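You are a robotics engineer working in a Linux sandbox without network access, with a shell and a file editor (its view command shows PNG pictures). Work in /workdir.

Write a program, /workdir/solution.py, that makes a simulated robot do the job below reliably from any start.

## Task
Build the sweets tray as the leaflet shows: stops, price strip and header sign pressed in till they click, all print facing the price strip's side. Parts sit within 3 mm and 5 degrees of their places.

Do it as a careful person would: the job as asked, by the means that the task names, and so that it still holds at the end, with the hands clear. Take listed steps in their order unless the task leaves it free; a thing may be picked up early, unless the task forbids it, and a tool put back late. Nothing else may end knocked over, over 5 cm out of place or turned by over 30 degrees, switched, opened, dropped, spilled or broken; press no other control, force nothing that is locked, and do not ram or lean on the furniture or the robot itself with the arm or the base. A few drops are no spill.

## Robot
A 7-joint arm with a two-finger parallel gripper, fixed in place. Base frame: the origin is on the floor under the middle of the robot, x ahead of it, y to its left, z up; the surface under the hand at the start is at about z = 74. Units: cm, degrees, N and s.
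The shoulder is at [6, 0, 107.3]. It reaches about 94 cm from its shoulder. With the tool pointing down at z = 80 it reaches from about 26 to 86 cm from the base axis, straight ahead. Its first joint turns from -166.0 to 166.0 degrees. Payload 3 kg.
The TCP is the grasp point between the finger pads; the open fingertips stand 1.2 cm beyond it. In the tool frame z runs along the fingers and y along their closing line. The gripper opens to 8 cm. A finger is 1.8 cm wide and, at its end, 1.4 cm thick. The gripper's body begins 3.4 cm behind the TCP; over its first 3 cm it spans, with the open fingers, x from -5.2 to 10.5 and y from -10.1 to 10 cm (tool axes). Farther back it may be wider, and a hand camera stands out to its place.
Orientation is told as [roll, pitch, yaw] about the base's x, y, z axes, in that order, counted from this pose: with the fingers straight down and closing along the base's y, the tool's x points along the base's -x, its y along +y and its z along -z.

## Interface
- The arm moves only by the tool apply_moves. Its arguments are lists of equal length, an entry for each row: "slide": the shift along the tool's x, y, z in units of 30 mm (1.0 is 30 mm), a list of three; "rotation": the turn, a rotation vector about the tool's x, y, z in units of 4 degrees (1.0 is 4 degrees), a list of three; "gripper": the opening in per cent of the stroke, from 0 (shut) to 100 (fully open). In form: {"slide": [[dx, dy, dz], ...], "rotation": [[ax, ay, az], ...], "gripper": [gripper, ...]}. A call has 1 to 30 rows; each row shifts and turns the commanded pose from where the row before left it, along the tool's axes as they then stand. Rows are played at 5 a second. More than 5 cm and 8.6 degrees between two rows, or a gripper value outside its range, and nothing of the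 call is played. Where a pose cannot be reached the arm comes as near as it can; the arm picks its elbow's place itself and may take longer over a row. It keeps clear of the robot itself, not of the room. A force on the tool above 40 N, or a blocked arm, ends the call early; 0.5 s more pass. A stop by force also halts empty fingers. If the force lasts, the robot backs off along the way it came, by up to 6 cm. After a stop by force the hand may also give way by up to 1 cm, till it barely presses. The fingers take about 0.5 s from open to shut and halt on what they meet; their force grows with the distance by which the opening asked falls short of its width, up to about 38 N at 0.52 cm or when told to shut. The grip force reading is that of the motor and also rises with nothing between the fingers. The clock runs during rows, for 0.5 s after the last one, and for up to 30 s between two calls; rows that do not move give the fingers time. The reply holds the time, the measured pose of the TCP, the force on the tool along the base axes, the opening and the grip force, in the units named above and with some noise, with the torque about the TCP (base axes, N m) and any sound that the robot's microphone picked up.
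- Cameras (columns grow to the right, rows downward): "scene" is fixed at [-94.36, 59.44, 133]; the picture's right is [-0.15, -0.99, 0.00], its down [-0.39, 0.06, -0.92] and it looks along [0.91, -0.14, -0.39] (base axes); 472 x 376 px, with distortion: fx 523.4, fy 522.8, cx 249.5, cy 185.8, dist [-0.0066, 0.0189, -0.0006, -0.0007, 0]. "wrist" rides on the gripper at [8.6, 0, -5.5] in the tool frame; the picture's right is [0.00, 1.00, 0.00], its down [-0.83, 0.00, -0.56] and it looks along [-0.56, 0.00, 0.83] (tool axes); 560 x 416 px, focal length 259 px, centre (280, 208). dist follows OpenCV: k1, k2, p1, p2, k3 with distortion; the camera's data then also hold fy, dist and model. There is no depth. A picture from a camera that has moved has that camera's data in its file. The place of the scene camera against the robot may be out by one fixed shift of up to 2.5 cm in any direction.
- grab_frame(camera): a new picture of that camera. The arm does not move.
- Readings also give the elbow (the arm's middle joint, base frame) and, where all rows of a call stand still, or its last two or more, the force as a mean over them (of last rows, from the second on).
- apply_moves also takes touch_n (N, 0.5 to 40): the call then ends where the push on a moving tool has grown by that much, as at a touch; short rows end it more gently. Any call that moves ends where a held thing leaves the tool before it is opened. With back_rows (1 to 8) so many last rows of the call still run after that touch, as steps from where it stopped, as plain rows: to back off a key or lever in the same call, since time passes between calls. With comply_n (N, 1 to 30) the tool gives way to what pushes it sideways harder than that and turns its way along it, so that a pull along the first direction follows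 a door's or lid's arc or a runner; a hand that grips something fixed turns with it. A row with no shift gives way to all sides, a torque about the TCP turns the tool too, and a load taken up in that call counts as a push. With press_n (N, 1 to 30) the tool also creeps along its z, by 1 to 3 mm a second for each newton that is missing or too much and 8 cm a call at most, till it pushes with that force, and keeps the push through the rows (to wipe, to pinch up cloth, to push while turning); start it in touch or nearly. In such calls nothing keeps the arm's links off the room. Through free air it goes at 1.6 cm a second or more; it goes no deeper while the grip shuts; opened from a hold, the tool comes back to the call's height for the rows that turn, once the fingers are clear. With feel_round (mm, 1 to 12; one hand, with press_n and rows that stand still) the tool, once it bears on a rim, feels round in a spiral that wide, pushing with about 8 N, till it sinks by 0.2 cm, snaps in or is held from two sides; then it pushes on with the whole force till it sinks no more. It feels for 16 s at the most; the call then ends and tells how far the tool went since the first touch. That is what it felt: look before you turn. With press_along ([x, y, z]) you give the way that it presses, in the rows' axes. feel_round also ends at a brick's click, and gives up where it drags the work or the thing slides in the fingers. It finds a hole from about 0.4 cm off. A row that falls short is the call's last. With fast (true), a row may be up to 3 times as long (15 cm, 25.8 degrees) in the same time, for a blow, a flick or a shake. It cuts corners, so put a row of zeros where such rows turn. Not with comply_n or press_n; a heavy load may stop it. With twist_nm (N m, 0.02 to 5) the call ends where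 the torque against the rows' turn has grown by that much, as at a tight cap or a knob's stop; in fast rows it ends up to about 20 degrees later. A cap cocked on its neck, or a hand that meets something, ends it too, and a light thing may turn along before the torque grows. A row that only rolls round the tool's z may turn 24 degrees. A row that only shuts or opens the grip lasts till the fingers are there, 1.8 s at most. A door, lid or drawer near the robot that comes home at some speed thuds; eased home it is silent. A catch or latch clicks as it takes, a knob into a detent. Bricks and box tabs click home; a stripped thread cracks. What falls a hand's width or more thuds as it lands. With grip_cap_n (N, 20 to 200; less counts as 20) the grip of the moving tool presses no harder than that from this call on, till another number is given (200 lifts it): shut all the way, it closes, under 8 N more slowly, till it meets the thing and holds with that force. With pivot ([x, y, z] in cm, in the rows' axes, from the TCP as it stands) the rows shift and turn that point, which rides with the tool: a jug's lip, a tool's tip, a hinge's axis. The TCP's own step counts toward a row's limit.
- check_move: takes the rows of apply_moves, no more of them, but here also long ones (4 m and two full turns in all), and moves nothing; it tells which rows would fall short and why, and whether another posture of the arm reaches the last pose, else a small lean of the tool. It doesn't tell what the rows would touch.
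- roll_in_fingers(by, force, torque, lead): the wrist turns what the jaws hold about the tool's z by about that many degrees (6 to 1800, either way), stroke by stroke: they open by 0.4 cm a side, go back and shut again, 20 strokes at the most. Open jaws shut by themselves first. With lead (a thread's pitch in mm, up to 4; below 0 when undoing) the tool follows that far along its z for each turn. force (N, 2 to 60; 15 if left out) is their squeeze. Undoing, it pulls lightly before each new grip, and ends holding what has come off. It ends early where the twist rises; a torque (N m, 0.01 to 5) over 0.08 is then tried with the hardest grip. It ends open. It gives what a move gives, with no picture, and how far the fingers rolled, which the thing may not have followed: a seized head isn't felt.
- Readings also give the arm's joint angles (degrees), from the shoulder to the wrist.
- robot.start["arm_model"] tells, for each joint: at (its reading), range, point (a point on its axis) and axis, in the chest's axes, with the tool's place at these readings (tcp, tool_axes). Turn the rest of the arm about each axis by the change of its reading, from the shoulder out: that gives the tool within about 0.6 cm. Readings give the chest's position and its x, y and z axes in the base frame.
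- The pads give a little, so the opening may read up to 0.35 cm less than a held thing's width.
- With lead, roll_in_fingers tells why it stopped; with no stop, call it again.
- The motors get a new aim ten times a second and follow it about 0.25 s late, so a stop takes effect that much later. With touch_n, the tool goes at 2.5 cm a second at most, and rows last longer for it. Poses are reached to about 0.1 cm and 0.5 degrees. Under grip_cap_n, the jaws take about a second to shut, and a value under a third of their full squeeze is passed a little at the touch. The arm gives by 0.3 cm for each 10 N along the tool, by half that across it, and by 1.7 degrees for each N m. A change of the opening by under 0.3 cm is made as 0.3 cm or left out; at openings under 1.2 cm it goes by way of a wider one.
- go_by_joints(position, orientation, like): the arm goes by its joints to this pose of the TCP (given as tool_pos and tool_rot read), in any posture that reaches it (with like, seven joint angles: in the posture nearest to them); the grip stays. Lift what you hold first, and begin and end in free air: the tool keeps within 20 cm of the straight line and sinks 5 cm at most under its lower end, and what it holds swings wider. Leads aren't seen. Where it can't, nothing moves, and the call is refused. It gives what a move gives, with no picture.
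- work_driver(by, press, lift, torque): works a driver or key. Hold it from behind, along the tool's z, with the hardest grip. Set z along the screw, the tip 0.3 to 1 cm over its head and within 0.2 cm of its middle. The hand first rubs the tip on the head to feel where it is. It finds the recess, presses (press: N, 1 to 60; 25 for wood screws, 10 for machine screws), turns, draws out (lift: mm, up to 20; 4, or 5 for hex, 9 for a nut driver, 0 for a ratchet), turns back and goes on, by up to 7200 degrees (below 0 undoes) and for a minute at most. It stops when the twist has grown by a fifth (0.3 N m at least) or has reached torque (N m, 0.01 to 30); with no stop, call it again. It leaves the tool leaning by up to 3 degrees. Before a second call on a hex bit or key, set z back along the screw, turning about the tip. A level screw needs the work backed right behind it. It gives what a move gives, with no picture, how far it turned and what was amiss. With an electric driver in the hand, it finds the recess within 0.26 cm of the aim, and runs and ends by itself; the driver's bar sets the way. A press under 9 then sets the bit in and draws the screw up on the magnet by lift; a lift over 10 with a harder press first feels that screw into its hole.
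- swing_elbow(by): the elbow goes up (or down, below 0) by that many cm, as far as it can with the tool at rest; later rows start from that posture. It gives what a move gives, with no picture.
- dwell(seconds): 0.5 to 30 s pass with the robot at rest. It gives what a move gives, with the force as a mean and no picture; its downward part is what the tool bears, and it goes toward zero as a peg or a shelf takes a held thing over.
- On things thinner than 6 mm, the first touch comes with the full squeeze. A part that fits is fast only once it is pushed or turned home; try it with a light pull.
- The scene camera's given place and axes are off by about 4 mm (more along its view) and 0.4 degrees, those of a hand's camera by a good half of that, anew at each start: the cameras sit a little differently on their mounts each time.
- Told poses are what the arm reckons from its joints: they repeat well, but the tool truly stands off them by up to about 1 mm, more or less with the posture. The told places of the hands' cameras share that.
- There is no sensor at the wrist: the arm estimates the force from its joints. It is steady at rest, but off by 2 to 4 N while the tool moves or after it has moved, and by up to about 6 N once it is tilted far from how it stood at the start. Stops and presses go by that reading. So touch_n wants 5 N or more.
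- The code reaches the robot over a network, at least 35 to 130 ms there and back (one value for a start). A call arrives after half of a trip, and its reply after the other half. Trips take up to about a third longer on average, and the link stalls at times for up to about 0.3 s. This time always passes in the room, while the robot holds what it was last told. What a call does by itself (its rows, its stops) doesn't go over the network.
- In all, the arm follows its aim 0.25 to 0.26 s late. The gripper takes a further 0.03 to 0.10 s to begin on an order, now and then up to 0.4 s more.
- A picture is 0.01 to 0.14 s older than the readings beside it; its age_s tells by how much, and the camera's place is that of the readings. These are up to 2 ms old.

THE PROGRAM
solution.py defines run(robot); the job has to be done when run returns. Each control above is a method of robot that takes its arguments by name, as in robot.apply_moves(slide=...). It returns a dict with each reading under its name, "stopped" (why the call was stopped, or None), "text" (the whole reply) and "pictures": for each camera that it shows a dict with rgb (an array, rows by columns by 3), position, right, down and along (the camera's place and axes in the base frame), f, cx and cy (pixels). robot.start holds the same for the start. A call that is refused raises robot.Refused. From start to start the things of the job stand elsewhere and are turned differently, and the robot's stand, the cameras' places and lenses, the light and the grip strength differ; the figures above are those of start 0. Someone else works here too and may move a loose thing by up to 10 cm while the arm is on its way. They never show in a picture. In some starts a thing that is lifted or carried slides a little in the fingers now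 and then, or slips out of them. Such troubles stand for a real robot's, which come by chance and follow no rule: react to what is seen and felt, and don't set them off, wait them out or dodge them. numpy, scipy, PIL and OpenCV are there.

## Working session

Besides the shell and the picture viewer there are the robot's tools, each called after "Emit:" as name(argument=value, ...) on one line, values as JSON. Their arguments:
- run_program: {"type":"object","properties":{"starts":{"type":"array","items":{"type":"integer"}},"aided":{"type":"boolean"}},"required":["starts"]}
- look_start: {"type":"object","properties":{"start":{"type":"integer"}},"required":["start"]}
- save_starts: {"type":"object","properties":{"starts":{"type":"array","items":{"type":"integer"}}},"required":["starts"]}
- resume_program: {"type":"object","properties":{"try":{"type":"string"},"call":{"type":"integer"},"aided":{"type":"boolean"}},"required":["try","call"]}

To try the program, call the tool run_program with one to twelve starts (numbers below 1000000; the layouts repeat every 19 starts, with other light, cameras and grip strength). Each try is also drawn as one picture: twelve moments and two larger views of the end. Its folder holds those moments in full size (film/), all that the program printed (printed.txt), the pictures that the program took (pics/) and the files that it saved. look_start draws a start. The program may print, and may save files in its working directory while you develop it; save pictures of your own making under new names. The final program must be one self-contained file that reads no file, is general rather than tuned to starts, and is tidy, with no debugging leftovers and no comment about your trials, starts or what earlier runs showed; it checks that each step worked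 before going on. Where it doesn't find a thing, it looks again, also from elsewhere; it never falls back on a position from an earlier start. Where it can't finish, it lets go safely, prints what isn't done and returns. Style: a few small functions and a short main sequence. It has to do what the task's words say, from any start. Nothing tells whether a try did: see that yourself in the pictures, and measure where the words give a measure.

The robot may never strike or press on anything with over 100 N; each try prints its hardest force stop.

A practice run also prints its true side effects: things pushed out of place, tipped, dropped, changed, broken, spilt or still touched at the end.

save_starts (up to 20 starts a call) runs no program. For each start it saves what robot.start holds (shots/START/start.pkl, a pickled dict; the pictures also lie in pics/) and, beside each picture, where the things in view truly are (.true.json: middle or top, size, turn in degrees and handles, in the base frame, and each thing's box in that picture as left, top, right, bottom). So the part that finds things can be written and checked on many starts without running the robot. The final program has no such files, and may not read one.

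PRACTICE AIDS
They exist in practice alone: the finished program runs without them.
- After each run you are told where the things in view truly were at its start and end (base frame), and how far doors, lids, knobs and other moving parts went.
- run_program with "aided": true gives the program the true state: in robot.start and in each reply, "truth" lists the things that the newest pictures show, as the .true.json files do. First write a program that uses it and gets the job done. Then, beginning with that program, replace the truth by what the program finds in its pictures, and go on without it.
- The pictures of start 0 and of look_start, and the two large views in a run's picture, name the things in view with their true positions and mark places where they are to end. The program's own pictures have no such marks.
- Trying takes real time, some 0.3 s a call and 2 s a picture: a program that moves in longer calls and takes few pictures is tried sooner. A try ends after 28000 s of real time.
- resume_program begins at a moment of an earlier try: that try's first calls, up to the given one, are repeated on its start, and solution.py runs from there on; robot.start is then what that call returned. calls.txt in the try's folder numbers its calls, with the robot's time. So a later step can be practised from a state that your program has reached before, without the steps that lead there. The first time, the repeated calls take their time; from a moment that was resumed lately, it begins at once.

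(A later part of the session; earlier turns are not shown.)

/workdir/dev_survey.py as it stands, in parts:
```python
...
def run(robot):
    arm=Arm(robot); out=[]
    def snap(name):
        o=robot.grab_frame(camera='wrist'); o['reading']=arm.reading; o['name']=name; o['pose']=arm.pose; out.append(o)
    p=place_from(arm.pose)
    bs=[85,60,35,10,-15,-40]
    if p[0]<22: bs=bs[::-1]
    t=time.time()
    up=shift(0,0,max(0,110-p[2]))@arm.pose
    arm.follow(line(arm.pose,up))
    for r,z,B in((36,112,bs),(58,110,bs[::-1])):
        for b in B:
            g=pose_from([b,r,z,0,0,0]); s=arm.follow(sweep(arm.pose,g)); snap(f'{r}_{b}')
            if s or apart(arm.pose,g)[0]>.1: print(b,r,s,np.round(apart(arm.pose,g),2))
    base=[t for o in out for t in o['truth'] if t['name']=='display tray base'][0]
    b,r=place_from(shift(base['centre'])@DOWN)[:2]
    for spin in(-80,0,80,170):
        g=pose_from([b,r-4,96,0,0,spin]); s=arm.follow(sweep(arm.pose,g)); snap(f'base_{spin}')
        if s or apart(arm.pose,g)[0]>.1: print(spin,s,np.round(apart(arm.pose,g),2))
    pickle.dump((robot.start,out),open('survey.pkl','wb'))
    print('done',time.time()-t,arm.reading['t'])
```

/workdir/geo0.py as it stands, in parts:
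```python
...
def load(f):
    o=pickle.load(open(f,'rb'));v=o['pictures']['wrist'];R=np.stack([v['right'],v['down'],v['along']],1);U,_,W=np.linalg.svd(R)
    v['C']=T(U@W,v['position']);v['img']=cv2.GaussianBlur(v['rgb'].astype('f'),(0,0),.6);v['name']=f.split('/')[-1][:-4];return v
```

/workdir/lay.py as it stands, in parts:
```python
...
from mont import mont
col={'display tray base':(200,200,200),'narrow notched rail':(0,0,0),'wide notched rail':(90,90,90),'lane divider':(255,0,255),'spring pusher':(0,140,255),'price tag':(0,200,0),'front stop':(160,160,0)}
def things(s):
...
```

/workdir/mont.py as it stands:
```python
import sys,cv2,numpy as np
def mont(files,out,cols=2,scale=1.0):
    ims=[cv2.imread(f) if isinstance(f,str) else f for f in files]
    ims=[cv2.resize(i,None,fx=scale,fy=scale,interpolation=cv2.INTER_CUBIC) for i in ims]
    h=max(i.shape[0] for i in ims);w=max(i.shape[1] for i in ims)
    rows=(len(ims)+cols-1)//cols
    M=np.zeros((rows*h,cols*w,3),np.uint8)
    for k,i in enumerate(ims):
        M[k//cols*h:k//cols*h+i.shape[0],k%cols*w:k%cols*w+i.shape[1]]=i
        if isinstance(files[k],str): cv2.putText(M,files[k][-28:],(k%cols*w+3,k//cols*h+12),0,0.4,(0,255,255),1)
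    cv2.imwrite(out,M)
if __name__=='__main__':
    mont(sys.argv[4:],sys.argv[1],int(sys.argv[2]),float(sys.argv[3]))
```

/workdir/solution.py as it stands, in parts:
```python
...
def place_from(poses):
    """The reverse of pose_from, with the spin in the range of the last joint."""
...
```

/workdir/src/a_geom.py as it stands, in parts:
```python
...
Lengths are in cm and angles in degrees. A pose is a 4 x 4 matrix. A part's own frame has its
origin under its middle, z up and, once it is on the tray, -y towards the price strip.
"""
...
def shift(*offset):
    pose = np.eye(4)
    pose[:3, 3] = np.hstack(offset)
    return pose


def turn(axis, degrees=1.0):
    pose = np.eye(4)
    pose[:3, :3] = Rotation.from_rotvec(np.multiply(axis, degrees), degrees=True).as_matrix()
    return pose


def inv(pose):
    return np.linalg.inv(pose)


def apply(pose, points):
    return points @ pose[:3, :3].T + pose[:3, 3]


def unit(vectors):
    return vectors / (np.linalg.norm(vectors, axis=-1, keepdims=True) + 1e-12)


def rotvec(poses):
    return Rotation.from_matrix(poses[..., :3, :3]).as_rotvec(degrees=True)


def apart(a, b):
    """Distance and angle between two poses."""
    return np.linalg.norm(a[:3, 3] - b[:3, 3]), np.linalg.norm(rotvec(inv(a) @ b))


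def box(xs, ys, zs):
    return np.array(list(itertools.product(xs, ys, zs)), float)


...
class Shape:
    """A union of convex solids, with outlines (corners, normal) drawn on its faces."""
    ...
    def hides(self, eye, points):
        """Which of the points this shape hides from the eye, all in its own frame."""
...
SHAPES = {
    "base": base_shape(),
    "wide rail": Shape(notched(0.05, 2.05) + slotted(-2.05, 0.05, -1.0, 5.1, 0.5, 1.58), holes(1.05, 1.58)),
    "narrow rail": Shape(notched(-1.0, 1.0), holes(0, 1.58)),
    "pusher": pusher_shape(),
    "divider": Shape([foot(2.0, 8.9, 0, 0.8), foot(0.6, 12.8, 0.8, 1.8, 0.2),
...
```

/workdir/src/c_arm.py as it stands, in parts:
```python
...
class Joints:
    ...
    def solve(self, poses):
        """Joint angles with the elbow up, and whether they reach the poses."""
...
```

```bash
cd /workdir && python - <<'E'
import pickle,numpy as np
from solution import *
for s in (7,11,0):
    st,out=pickle.load(open(f'runs/007_start{s}/survey.pkl','rb'))
    for o in out:
        print(s,o['name'],o['reading']['joint angles'],place_from(o['pose']).round(1))
    if s==7: print(out[11]['reading']['text']); print(out[12]['reading']['text'])
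E
```

```text
7 36_85 [84.4, -35.8, 0.5, 145.4, 0.2, 70.3, -0.1] [ 8.49e+01  3.60e+01  1.12e+02  1.00e-01 -1.00e-01 -2.00e-01]
7 36_60 [70.4, -36.1, -8.9, 145.2, -5.3, 70.5, 4.7] [6.01e+01 3.61e+01 1.12e+02 1.00e-01 2.00e-01 2.00e-01]
7 36_35 [56.1, -37.4, -17.7, 144.6, -11.2, 72.1, 10.4] [ 3.500e+01  3.610e+01  1.121e+02 -3.000e-01  0.000e+00 -1.000e-01]
7 36_10 [41.4, -40.2, -26.1, 144.7, -17.5, 73.3, 16.0] [ 9.90e+00  3.60e+01  1.12e+02  1.00e-01 -2.00e-01  1.00e-01]
7 36_-15 [27.3, -44.4, -34.5, 144.1, -24.0, 76.0, 22.2] [-1.49e+01  3.60e+01  1.12e+02 -0.00e+00  1.00e-01  0.00e+00]
7 36_-40 [10.6, -48.7, -40.3, 143.5, -29.5, 79.1, 27.3] [-40.   36.  112.   -0.    0.2   0.2]
7 58_-40 [70.4, -14.0, -105.3, 108.5, -14.7, 68.3, 10.4] [-4.010e+01  5.800e+01  1.101e+02  1.000e-01 -1.000e-01 -1.000e-01]
7 58_-15 [92.6, -18.6, -100.4, 108.1, -19.8, 69.7, 14.1] [-15.   58.  109.9  -0.   -0.2  -0.3]
7 58_10 [115.7, -21.4, -97.2, 107.9, -22.3, 70.7, 15.5] [ 1.010e+01  5.790e+01  1.101e+02 -1.000e-01  3.000e-01  0.000e+00]
7 58_35 [139.6, -23.4, -95.5, 108.4, -24.8, 70.7, 17.0] [ 35.   57.8 109.9   0.3   0.    0.2]
7 58_60 [163.7, -30.2, -92.4, 107.0, -31.5, 74.1, 21.4] [ 5.88e+01  5.80e+01  1.10e+02  0.00e+00 -1.00e-01  1.00e-01]
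7 58_85 [164.0, -30.1, -92.5, 106.9, -31.4, 74.2, 21.6] [ 5.900e+01  5.800e+01  1.101e+02 -0.000e+00  0.000e+00 -1.000e-01]
7 base_-80 [163.6, -37.2, -89.9, 106.8, -38.9, 76.2, 31.0] [ 58.   58.4 109.3   0.7  -0.2  -4.9]
7 base_0 [163.8, -35.5, -92.6, 106.9, -37.3, 74.3, 29.6] [ 5.690e+01  5.880e+01  1.085e+02  6.000e-01 -1.000e-01 -4.600e+00]
7 base_80 [163.8, -45.1, -90.0, 106.0, -46.6, 78.1, 24.9] [ 55.3  59.4 107.2   0.8  -0.    5.1]
7 base_170 [162.6, -70.1, -92.2, 100.4, -70.7, 84.5, -132.7] [ 4.450e+01  6.370e+01  9.600e+01 -1.000e-01  0.000e+00  1.699e+02]
t: 31.0
tool_pos: [35.88, 49.76, 110.12]
tool_rot: [0.0, 0.0, 58.9]
contact_force: [0.7, -1.9, 0.6]
moment: [0.23, 0.06, 0.09]
width: 8.0
grip_force: 0.0
joint angles: [164.0, -30.1, -92.5, 106.9, -31.4, 74.2, 21.6]
elbow: [23.8, 3.5, 134.48]
out of reach, approached as far as the arm can: row 1 (row 1: joint 1 at its end (1 is at the shoulder); short by 1.2 cm and 1.0 degrees)
joints allow a turn about the tool's z of: [100.0, -230.0]
chest position: [0.01, 0.0, 107.3]
chest axes: [[1.0, 0.0, 0.0], [0.0, 1.0, 0.0], [0.0, 0.0, 1.0]]
t: 32.0
tool_pos: [36.93, 49.51, 109.33]
tool_rot: [-0.1, -0.7, 53.1]
contact_force: [0.3, -0.3, -1.7]
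moment: [0.16, 0.1, 0.08]
width: 8.0
grip_force: 0.1
joint angles: [163.6, -37.2, -89.9, 106.8, -38.9, 76.2, 31.0]
elbow: [26.7, 2.49, 132.5]
out of reach, approached as far as the arm can: row 2 (row 2: joint 1 at its end (1 is at the shoulder); short by 0.6 cm and 3.0 degrees)
joints allow a turn about the tool's z of: [90.0, -240.0]
chest position: [0.02, -0.01, 107.3]
chest axes: [[1.0, 0.0, 0.0], [0.0, 1.0, 0.0001], [0.0, -0.0001, 1.0]]
11 36_85 [95.0, -36.1, -8.5, 145.3, -5.2, 70.5, 4.9] [ 8.500e+01  3.600e+01  1.119e+02  1.000e-01 -0.000e+00 -1.000e-01]
11 36_60 [80.8, -37.5, -17.5, 144.9, -11.3, 71.7, 10.0] [ 60.   36.  112.    0.   -0.2   0.4]
11 36_35 [66.9, -40.4, -26.5, 144.6, -17.5, 73.6, 16.4] [ 3.50e+01  3.59e+01  1.12e+02 -2.00e-01  1.00e-01 -2.00e-01]
11 36_10 [51.4, -44.2, -33.8, 144.4, -23.7, 75.6, 22.0] [ 1.00e+01  3.59e+01  1.12e+02  2.00e-01 -0.00e+00 -1.00e-01]
11 36_-15 [35.8, -48.7, -40.3, 143.3, -29.6, 79.4, 27.6] [-1.500e+01  3.600e+01  1.121e+02 -1.000e-01 -0.000e+00  0.000e+00]
11 36_-40 [18.9, -54.4, -45.2, 142.6, -35.4, 83.5, 33.4] [-4.00e+01  3.60e+01  1.12e+02 -1.00e-01  1.00e-01 -2.00e-01]
11 58_-40 [65.3, -28.7, -93.4, 107.1, -30.2, 73.5, 20.9] [-3.99e+01  5.81e+01  1.10e+02 -0.00e+00 -1.00e-01 -1.00e-01]
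11 58_-15 [89.8, -28.2, -93.2, 107.4, -29.7, 73.3, 20.6] [-1.49e+01  5.79e+01  1.10e+02 -1.00e-01 -2.00e-01 -2.00e-01]
11 58_10 [114.0, -29.4, -92.0, 107.8, -30.9, 73.3, 21.1] [ 10.1  57.9 110.    0.4   0.    0.2]
11 58_35 [140.3, -29.7, -93.0, 106.7, -30.9, 74.4, 21.3] [ 3.5e+01  5.8e+01  1.1e+02 -4.0e-01  0.0e+00 -1.0e-01]
11 58_60 [163.7, -32.7, -90.2, 107.3, -34.3, 74.8, 23.6] [ 5.990e+01  5.790e+01  1.102e+02  6.000e-01 -1.000e-01 -3.000e-01]
11 58_85 [163.7, -32.7, -90.2, 107.3, -34.3, 74.8, 23.6] [ 5.990e+01  5.790e+01  1.102e+02  6.000e-01 -1.000e-01 -3.000e-01]
11 base_-80 [163.5, -30.1, -92.8, 108.1, -31.9, 71.9, 26.6] [ 5.870e+01  5.830e+01  1.094e+02  1.200e+00  1.000e-01 -4.800e+00]
11 base_0 [163.6, -34.3, -92.4, 107.8, -36.4, 72.9, 28.9] [ 5.760e+01  5.870e+01  1.086e+02  1.300e+00 -1.000e-01 -4.500e+00]
11 base_80 [163.7, -37.7, -92.5, 107.4, -39.7, 73.6, 24.4] [5.650e+01 5.910e+01 1.076e+02 1.200e+00 1.000e-01 1.800e+00]
11 base_170 [163.7, -49.8, -89.5, 106.0, -51.3, 78.7, 1.4] [ 54.2  59.9 105.8   1.4   0.2  30.8]
0 36_85 [77.0, -36.1, 6.8, 145.4, 4.4, 70.5, -3.9] [ 8.500e+01  3.590e+01  1.119e+02  1.000e-01  1.000e-01 -1.000e-01]
0 36_60 [63.4, -35.9, -2.8, 145.3, -1.9, 70.3, 1.5] [ 60.   36.  112.    0.2  -0.2   0.2]
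0 36_35 [49.7, -36.3, -12.5, 144.7, -7.8, 71.6, 7.3] [ 34.9  36.  112.   -0.5   0.   -0.2]
0 36_10 [35.4, -38.7, -21.4, 145.0, -13.7, 72.0, 12.7] [ 1.01e+01  3.60e+01  1.12e+02  2.00e-01  2.00e-01 -1.00e-01]
0 36_-15 [20.6, -41.6, -29.4, 144.4, -19.9, 74.2, 17.9] [-1.50e+01  3.60e+01  1.12e+02  1.00e-01 -1.00e-01  4.00e-01]
0 36_-40 [5.4, -46.1, -36.8, 144.0, -26.2, 77.0, 24.2] [-4.00e+01  3.60e+01  1.12e+02  1.00e-01  2.00e-01  0.00e+00]
0 58_-40 [21.1, 10.0, -64.6, 108.4, 9.7, 67.9, -6.5] [-4.010e+01  5.800e+01  1.099e+02 -3.000e-01 -1.000e-01 -2.000e-01]
0 58_-15 [33.6, 6.7, -50.4, 108.8, 5.3, 67.1, -3.7] [-1.500e+01  5.800e+01  1.099e+02 -1.000e-01 -3.000e-01 -1.000e-01]
0 58_10 [44.1, 4.9, -35.1, 109.1, 3.0, 66.6, -2.0] [ 1.00e+01  5.79e+01  1.10e+02  3.00e-01 -1.00e-01 -1.00e-01]
0 58_35 [63.6, 4.7, -29.4, 109.0, 2.4, 66.9, -2.0] [ 3.500e+01  5.790e+01  1.101e+02  1.000e-01 -1.000e-01  3.000e-01]
0 58_60 [73.9, 4.6, -14.4, 108.4, 1.5, 67.2, -1.0] [ 60.   58.1 110.1   0.    0.3  -0. ]
0 58_85 [83.8, 4.5, 1.1, 108.6, 0.1, 67.0, -0.2] [ 8.5e+01  5.8e+01  1.1e+02 -1.0e-01  1.0e-01  1.0e-01]
0 base_-80 [75.2, 12.7, -21.3, 120.6, 6.3, 47.9, 75.8] [ 54.5  57.2  96.   -0.1   0.1 -80.1]
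0 base_0 [68.6, 12.1, -14.3, 120.8, 3.8, 47.3, -2.4] [54.6 57.3 96.   0.2 -0.2 -0.2]
0 base_80 [58.7, 11.8, -4.2, 120.7, 1.3, 47.3, -81.0] [54.6 57.3 96.   0.2  0.2 80. ]
0 base_170 [51.4, 11.9, 3.3, 120.6, -0.9, 47.5, -169.3] [5.460e+01 5.730e+01 9.600e+01 0.000e+00 1.000e-01 1.699e+02]
```

```bash
cd /workdir && python - <<'E'
import pickle,numpy as np
from mont import mont
st,out=pickle.load(open(f'runs/007_start13/survey.pkl','rb'))
mont([o['pictures']['wrist']['rgb'][::-1,::-1,::-1].copy() for o in out],'v/a.png',4,.85)
ims=[]
for s in (0,3,7,8,11,15):
    st,out=pickle.load(open(f'runs/007_start{s}/survey.pkl','rb'))
    o=[o for o in out if o['name']==('36_35' if s!=15 else '36_-15')][0];ims.append(o['pictures']['wrist']['rgb'][::-1,::-1,::-1].copy())
mont(ims,'v/b.png',3,1.1)
E
```

```text
(no output)
```

View /workdir/v/a.png

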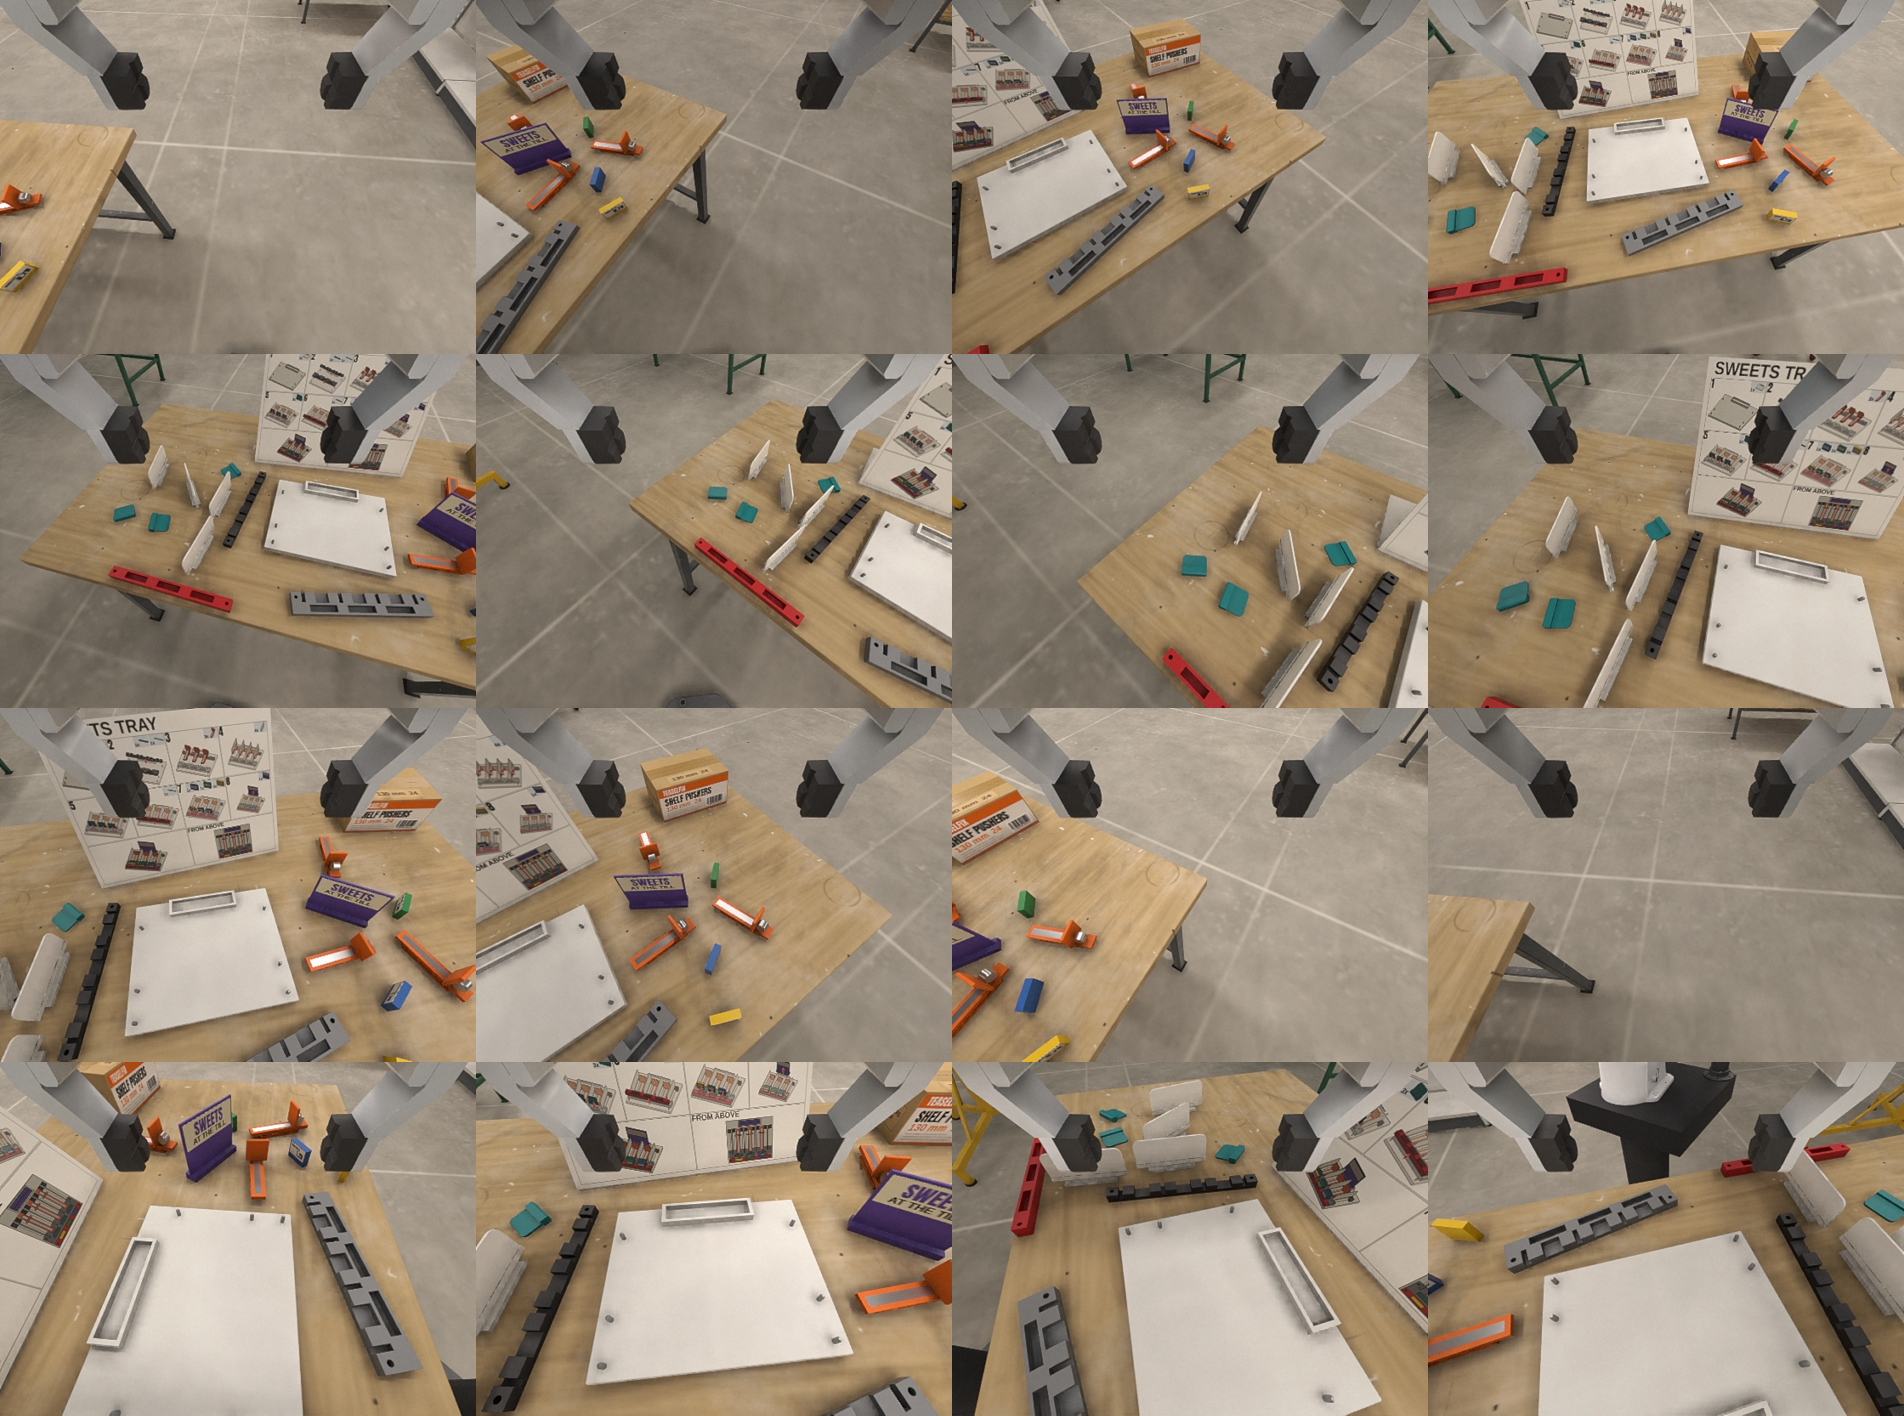

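View /workdir/v/b.png

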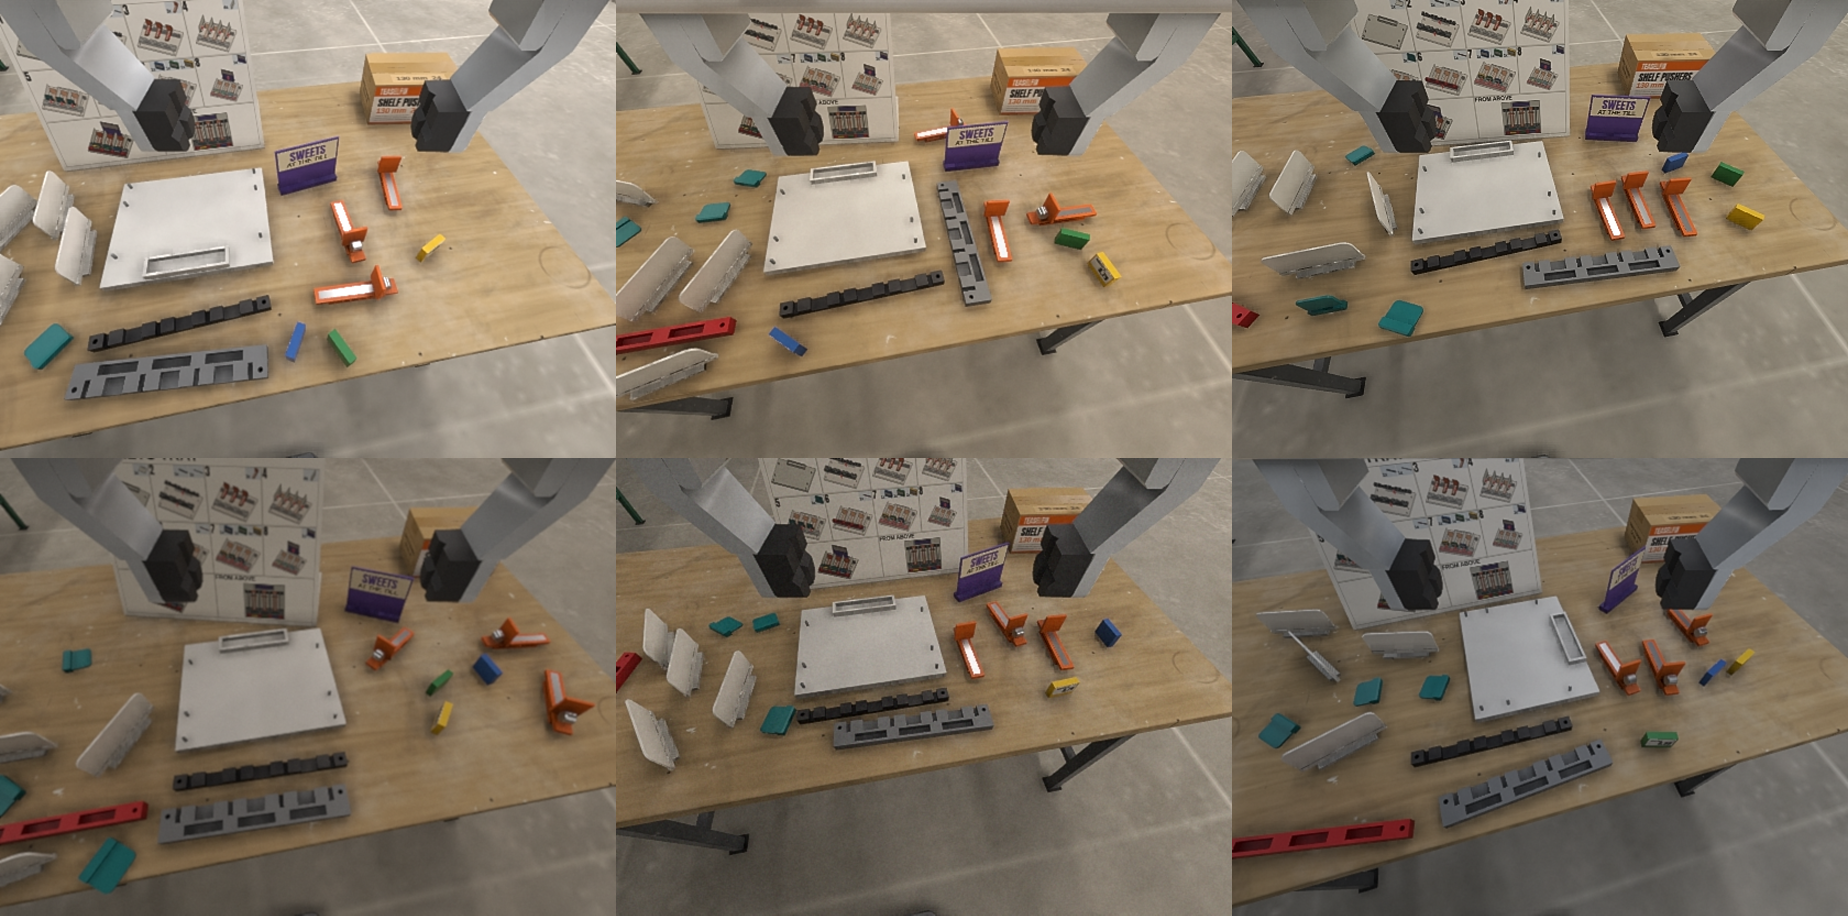

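```bash
cd /workdir && cat > src/b_view.py <<'E'

# ---------------------------------------------------------------- pictures

FINGER = Shape([np.r_[box((-1.0, 1.0), (0.0, 1.5), (-0.6, 1.3)), box((-1.2, 1.2), (0.0, 2.8), (-2.0, -3.6))]])


class Thing:
    """A part on the table, in the hand or on the tray."""

    def __init__(self, name, pose):
        self.name, self.kind, self.pose = name, "tag" if name.endswith("tag") else name, pose
        self.shape = SHAPES[self.kind]

    @property
    def middle(self):
        return apply(self.pose, self.shape.middle)


class View:
    """A picture of the hand camera. mount is the correction of the camera's told place."""

    mount = np.eye(4)

    def __init__(self, picture, tool, opening):
        self.image = cv2.GaussianBlur(picture["rgb"].astype(np.float32), (0, 0), 0.6)
        self.focal, self.centre = picture["f"], np.array([picture["cx"], picture["cy"]]) - 0.5
        self.told = shift(picture["position"])
        self.told[:3, :3] = Rotation.from_matrix(np.c_[picture["right"], picture["down"], picture["along"]]).as_matrix()
        self.tool = tool
        self.fingers = [tool @ turn(Z, angle) @ shift(0, opening / 2, 0) for angle in (0, 180)]

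    @property
    def pose(self):
        return self.told @ self.mount

    def project(self, points):
        local = apply(inv(self.pose), points)
        return local[..., :2] / np.maximum(local[..., 2:], 1e-3) * self.focal + self.centre

    def frames(self, pixels, border=4):
        return ((pixels > border) & (pixels < np.array(self.image.shape[1::-1]) - 1 - border)).all(-1)

    def sees(self, points, things):
        """Which points lie in the picture, hidden neither by a finger nor by one of the things."""
        seen = self.frames(self.project(points))
        for shape, pose in [(FINGER, pose) for pose in self.fingers] + [(t.shape, t.pose) for t in things]:
            if seen.any():
                back = inv(pose)
                seen[seen] = ~shape.hides(apply(back, self.pose[:3, 3]), apply(back, points[seen]))
        return seen

    def edges(self, thing, others):
        """Indices of the thing's edge samples that show as lines."""
        point, _, m, n = thing.shape.edges.swapaxes(0, 1)
        ray = apply(inv(thing.pose), self.pose[:3, 3]) - point
        front = np.array([(ray * m).sum(1), (ray * n).sum(1)]) > 0
        cosine = (m * n).sum(1)
        index = np.flatnonzero((front[0] != front[1]) | (front[0] & ((cosine < 0.3) | (cosine > 0.999))))
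        return index[self.sees(apply(thing.pose, (point + 0.02 * (m + n))[index]), [thing] + others)]

    def faces(self, thing, others):
        """Points on the thing's faces that show, and whether each lies on its print."""
        skin, normals = thing.shape.skin, thing.shape.normals
        facing = (unit(apply(inv(thing.pose), self.pose[:3, 3]) - skin) * normals).sum(1) > 0.2
        points = apply(thing.pose, (skin + 0.02 * normals)[facing])
        seen = self.sees(points, [thing] + others)
        return points[seen], np.flatnonzero(facing)[seen]

    def measure(self, thing, index, reach):
        """Looks across edge samples for the nearest line, within reach cm.

        Gives the points, how each moves across its edge in the picture, how far off the line is, and its contrast.
        """
        points, along = apply(thing.pose, thing.shape.edges[index, 0]), thing.shape.edges[index, 1] @ thing.pose[:3, :3].T
        pixels = self.project(points)
        tangent = unit(self.project(points + 0.01 * along) - pixels)
        across = tangent[:, ::-1] * [-1, 1]
        slope = np.stack([((self.project(points + 0.01 * axis) - pixels) * across).sum(1) for axis in (X, Y, Z)], 1) * 100
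        window = np.clip(reach * np.linalg.norm(slope, axis=1, keepdims=True), 1.5, 14)
        steps = np.arange(-np.ceil(window.max()) - 1, np.ceil(window.max()) + 1.1, 0.5)
        profile = sum(sample(self.image, (pixels + k * tangent)[:, None] + steps[:, None] * across[:, None],
                             cv2.INTER_CUBIC) for k in (-1, 0, 1)) / 3
        contrast = np.linalg.norm(profile[:, 2:] - profile[:, :-2], axis=2) / np.sqrt(profile[:, 1:-1].mean(2).clip(0) / 100 + 0.2)
        before, here, after, steps = contrast[:, :-2], contrast[:, 1:-1], contrast[:, 2:], steps[2:-2]
        peaks = here * (here >= after) * (here > before) * (np.abs(steps) <= window)
        best = np.arange(len(points)), (peaks.clip(None, 30) * np.exp(-1.4 * (steps / window) ** 2)).argmax(1)
        fine = (before - after)[best] / np.minimum((before - 2 * here + after)[best], -1e-6) / 4
        return points, slope, steps[best[1]] + fine.clip(-0.5, 0.5), peaks[best]


def sample(image, pixels, mode=cv2.INTER_LINEAR):
    return cv2.remap(image, pixels.astype(np.float32), None, mode, borderMode=cv2.BORDER_REPLICATE)


ON_TABLE = np.diag([1, 1, 1e4, 1e6, 1e6, 1.0])


def align(things, views, others, reaches, stiffness=ON_TABLE, calibrate=False):
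    """Moves the things (and, to calibrate, the camera on its mount) till their edges lie on the pictures' lines.

    stiffness weighs a thing's shift (cm) and turn (radians) from where it began, along the base axes.
    """
    size = 6 * len(things) + 6
    prior = np.kron(np.eye(len(things) + 1), stiffness)
    prior[-6:, -6:] = np.diag([3, 3, 3, 3e3, 3e3, 3e3]) if calibrate else 1e12 * np.eye(6)
    moved = np.zeros(size)
    for count, reach in enumerate(reaches):
        if count % 3 == 0:
            shown = [(k, view, view.edges(thing, [t for t in things + others if t is not thing]))
                     for k, thing in enumerate(things) for view in views]
        normal, pull = prior.copy(), -prior @ moved
        for k, view, index in shown:
            if len(index) > 3:
                points, slope, offset, contrast = view.measure(things[k], index, reach)
                eye, axes = view.pose[:3, 3], view.pose[:3, :3]
                rows = np.c_[slope, np.cross(points - things[k].middle, slope),
                             -slope @ axes, -np.cross(points - eye, slope) @ axes]
                scale = np.maximum(0.6, 0.5 * reach * np.linalg.norm(slope, axis=1))
                weights = (contrast / 15).clip(0, 1) ** 2 / (1 + (offset / scale) ** 2) / 4
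                columns = np.r_[6 * k:6 * k + 6, size - 6:size]
                normal[np.ix_(columns, columns)] += (rows.T * weights) @ rows
                pull[columns] += (rows.T * weights) @ offset
        step = np.linalg.solve(normal, pull)
        moved += step
        for thing, change in zip(things, step.reshape(-1, 6)):
            thing.pose = shift(thing.middle + change[:3]) @ turn(np.degrees(change[3:])) @ shift(-thing.middle) @ thing.pose
        View.mount = View.mount @ shift(step[-6:-3]) @ turn(np.degrees(step[-3:]))

E
cat > dv.py <<'E'
import pickle,glob,time,sys
from mont import mont
src=''.join(open(f'/workdir/src/{n}').read() for n in sorted(__import__('os').listdir('/workdir/src')) if n.endswith('.py'))
open('/workdir/sol.py','w').write(src)
from sol import *
import sol
TN={'display tray base':'base','narrow notched rail':'narrow rail','wide notched rail':'wide rail','lane divider':'divider','spring pusher':'pusher','price tag':'tag','front stop':'stop','price strip':'strip','header sign':'header'}
def tpose(t):
    k=TN[t['name']];x,y,z=t['centre']
    if k=='stop' and z<75:
        P=turn(Z,t['yaw'])@turn(X,97);c=apply(P,SHAPES[k].middle);return shift(x-c[0],y-c[1],74.73)@P
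    return shift(x,y,74)@turn(Z,t['yaw'])
def survey(path):
    st,out=pickle.load(open(path+'/survey.pkl','rb'));tr=[]
    for o in out:
        for t in o['truth']:
            if t['name'] in TN and not any(u['name']==t['name'] and np.allclose(u['centre'],t['centre'],atol=1) for u in tr): tr.append(t)
    return st,[View(o['pictures']['wrist'],o['pose'],8.0) for o in out],[Thing(TN[t['name']],tpose(t)) for t in tr]
def draw(v,things,k=2,others=None):
    im=cv2.resize(np.clip(v.image[...,::-1],0,255).astype(np.uint8),None,fx=k,fy=k,interpolation=cv2.INTER_CUBIC)
    for t in things:
        i=v.edges(t,[u for u in things if u is not t])
        for p in (v.project(apply(t.pose,t.shape.edges[i,0]))+.5)*k-.5: im[int(round(p[1])),int(round(p[0]))]=(0,255,0) if t.kind!='tag' else (255,0,255)
    return im[::-1,::-1].copy()
E
python - <<'E'
from dv import *
np.set_printoptions(precision=2,suppress=True,linewidth=150)
res={}
for s in (0,3,7,8,11,13,15):
    st,V,T=survey(f'runs/007_start{s}');View.mount=np.eye(4)
    P0=[t.pose for t in T];t0=time.time()
    align(T,V,[],[.5,.5,.4,.3,.2,.15],calibrate=True)
    print(s,len(T),round(time.time()-t0,1),View.mount[:3,3],rotvec(View.mount),[t.name for t in T if t.name in('strip','header')])
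    print('  ',[(t.name[:4],*np.round(apart(p,t.pose),1).tolist()) for t,p in zip(T,P0)])
    res[s]=(View.mount,[(t.name,t.pose) for t in T])
    if s==13: mont([draw(V[i],T) for i in(3,8,7,13)],'v/a.png',2,.85)
pickle.dump(res,open('truthfit.pkl','wb'))
E
```

```text
0 16 0.9 [-0.13  0.11  0.13] [ 0.02 -0.16 -0.23] []
   [('base', 0.1, 0.1), ('narr', 0.1, 0.1), ('wide', 0.1, 0.3), ('divi', 0.0, 0.4), ('divi', 0.0, 0.4), ('divi', 0.1, 0.1), ('divi', 0.0, 0.3), ('push', 0.0, 0.2), ('tag', 0.1, 0.3), ('push', 0.0, 0.5), ('tag', 0.1, 0.5), ('push', 0.0, 0.5), ('tag', 0.1, 0.2), ('stop', 0.1, 0.2), ('stop', 0.1, 0.2), ('stop', 0.1, 0.4)]
3 16 1.0 [ 0.2   0.14 -0.32] [-0.05 -0.05 -0.07] []
   [('base', 0.1, 0.0), ('narr', 0.0, 0.2), ('wide', 0.1, 0.2), ('divi', 0.0, 0.5), ('divi', 0.1, 0.3), ('divi', 0.2, 0.6), ('divi', 0.1, 0.3), ('push', 0.1, 0.1), ('tag', 0.0, 0.3), ('push', 0.0, 0.5), ('tag', 0.1, 0.2), ('push', 0.0, 0.3), ('tag', 0.0, 0.4), ('stop', 0.1, 0.2), ('stop', 0.0, 0.2), ('stop', 0.1, 0.4)]
7 16 1.1 [0.15 0.14 0.14] [-0.08  0.08 -0.  ] []
   [('base', 0.1, 0.0), ('narr', 0.2, 0.2), ('wide', 0.1, 0.4), ('divi', 0.1, 0.2), ('divi', 0.1, 0.1), ('divi', 0.2, 0.3), ('divi', 0.2, 0.4), ('push', 0.1, 0.1), ('tag', 0.1, 0.1), ('push', 0.1, 0.2), ('tag', 0.1, 0.4), ('push', 0.1, 0.3), ('tag', 0.1, 0.2), ('stop', 0.1, 0.5), ('stop', 0.1, 0.2), ('stop', 0.2, 0.1)]
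8 16 0.9 [ 0.12 -0.07  0.16] [ 0.32  0.1  -0.05] []
   [('base', 0.1, 0.1), ('narr', 0.1, 0.5), ('wide', 0.1, 0.1), ('divi', 0.1, 0.0), ('divi', 0.1, 0.3), ('divi', 0.1, 1.0), ('divi', 0.0, 0.5), ('push', 0.1, 0.3), ('tag', 0.2, 0.3), ('push', 0.1, 0.3), ('tag', 0.1, 0.2), ('push', 0.1, 0.1), ('tag', 0.1, 1.7), ('stop', 0.1, 0.0), ('stop', 0.1, 0.0), ('stop', 0.1, 0.3)]
11 16 1.2 [ 0.01 -0.25  0.16] [0.07 0.02 0.06] []
   [('base', 0.1, 0.0), ('narr', 0.1, 0.1), ('wide', 0.0, 0.2), ('divi', 0.1, 0.0), ('divi', 0.2, 0.2), ('divi', 0.1, 0.4), ('divi', 0.1, 0.6), ('push', 0.1, 0.3), ('tag', 0.1, 0.3), ('push', 0.1, 0.3), ('tag', 0.1, 0.3), ('push', 0.1, 0.1), ('tag', 0.1, 0.7), ('stop', 0.1, 0.1), ('stop', 0.1, 0.1), ('stop', 0.1, 0.1)]
13 17 1.1 [-0.13 -0.15  0.38] [-0.05  0.02 -0.03] ['strip']
   [('base', 0.0, 0.0), ('narr', 0.1, 0.3), ('wide', 0.0, 0.2), ('divi', 0.1, 0.1), ('divi', 0.1, 0.3), ('divi', 0.1, 0.1), ('divi', 0.1, 0.0), ('push', 0.1, 0.7), ('tag', 0.0, 0.1), ('push', 0.1, 0.3), ('tag', 0.1, 0.3), ('push', 0.1, 0.4), ('tag', 0.1, 0.5), ('stop', 0.1, 0.1), ('stop', 0.0, 0.1), ('stri', 0.1, 0.1), ('stop', 0.1, 0.6)]
15 16 1.0 [ 0.33  0.05 -0.01] [-0.11  0.1  -0.08] []
   [('base', 0.1, 0.2), ('narr', 0.0, 0.5), ('wide', 0.1, 0.3), ('divi', 0.1, 0.3), ('divi', 0.2, 0.3), ('divi', 0.1, 0.0), ('divi', 0.1, 0.2), ('push', 0.1, 0.0), ('tag', 0.0, 0.4), ('push', 0.0, 0.4), ('tag', 0.1, 1.2), ('push', 0.1, 0.1), ('tag', 0.1, 0.3), ('stop', 0.1, 0.5), ('stop', 0.1, 0.2), ('stop', 0.1, 0.4)]
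```

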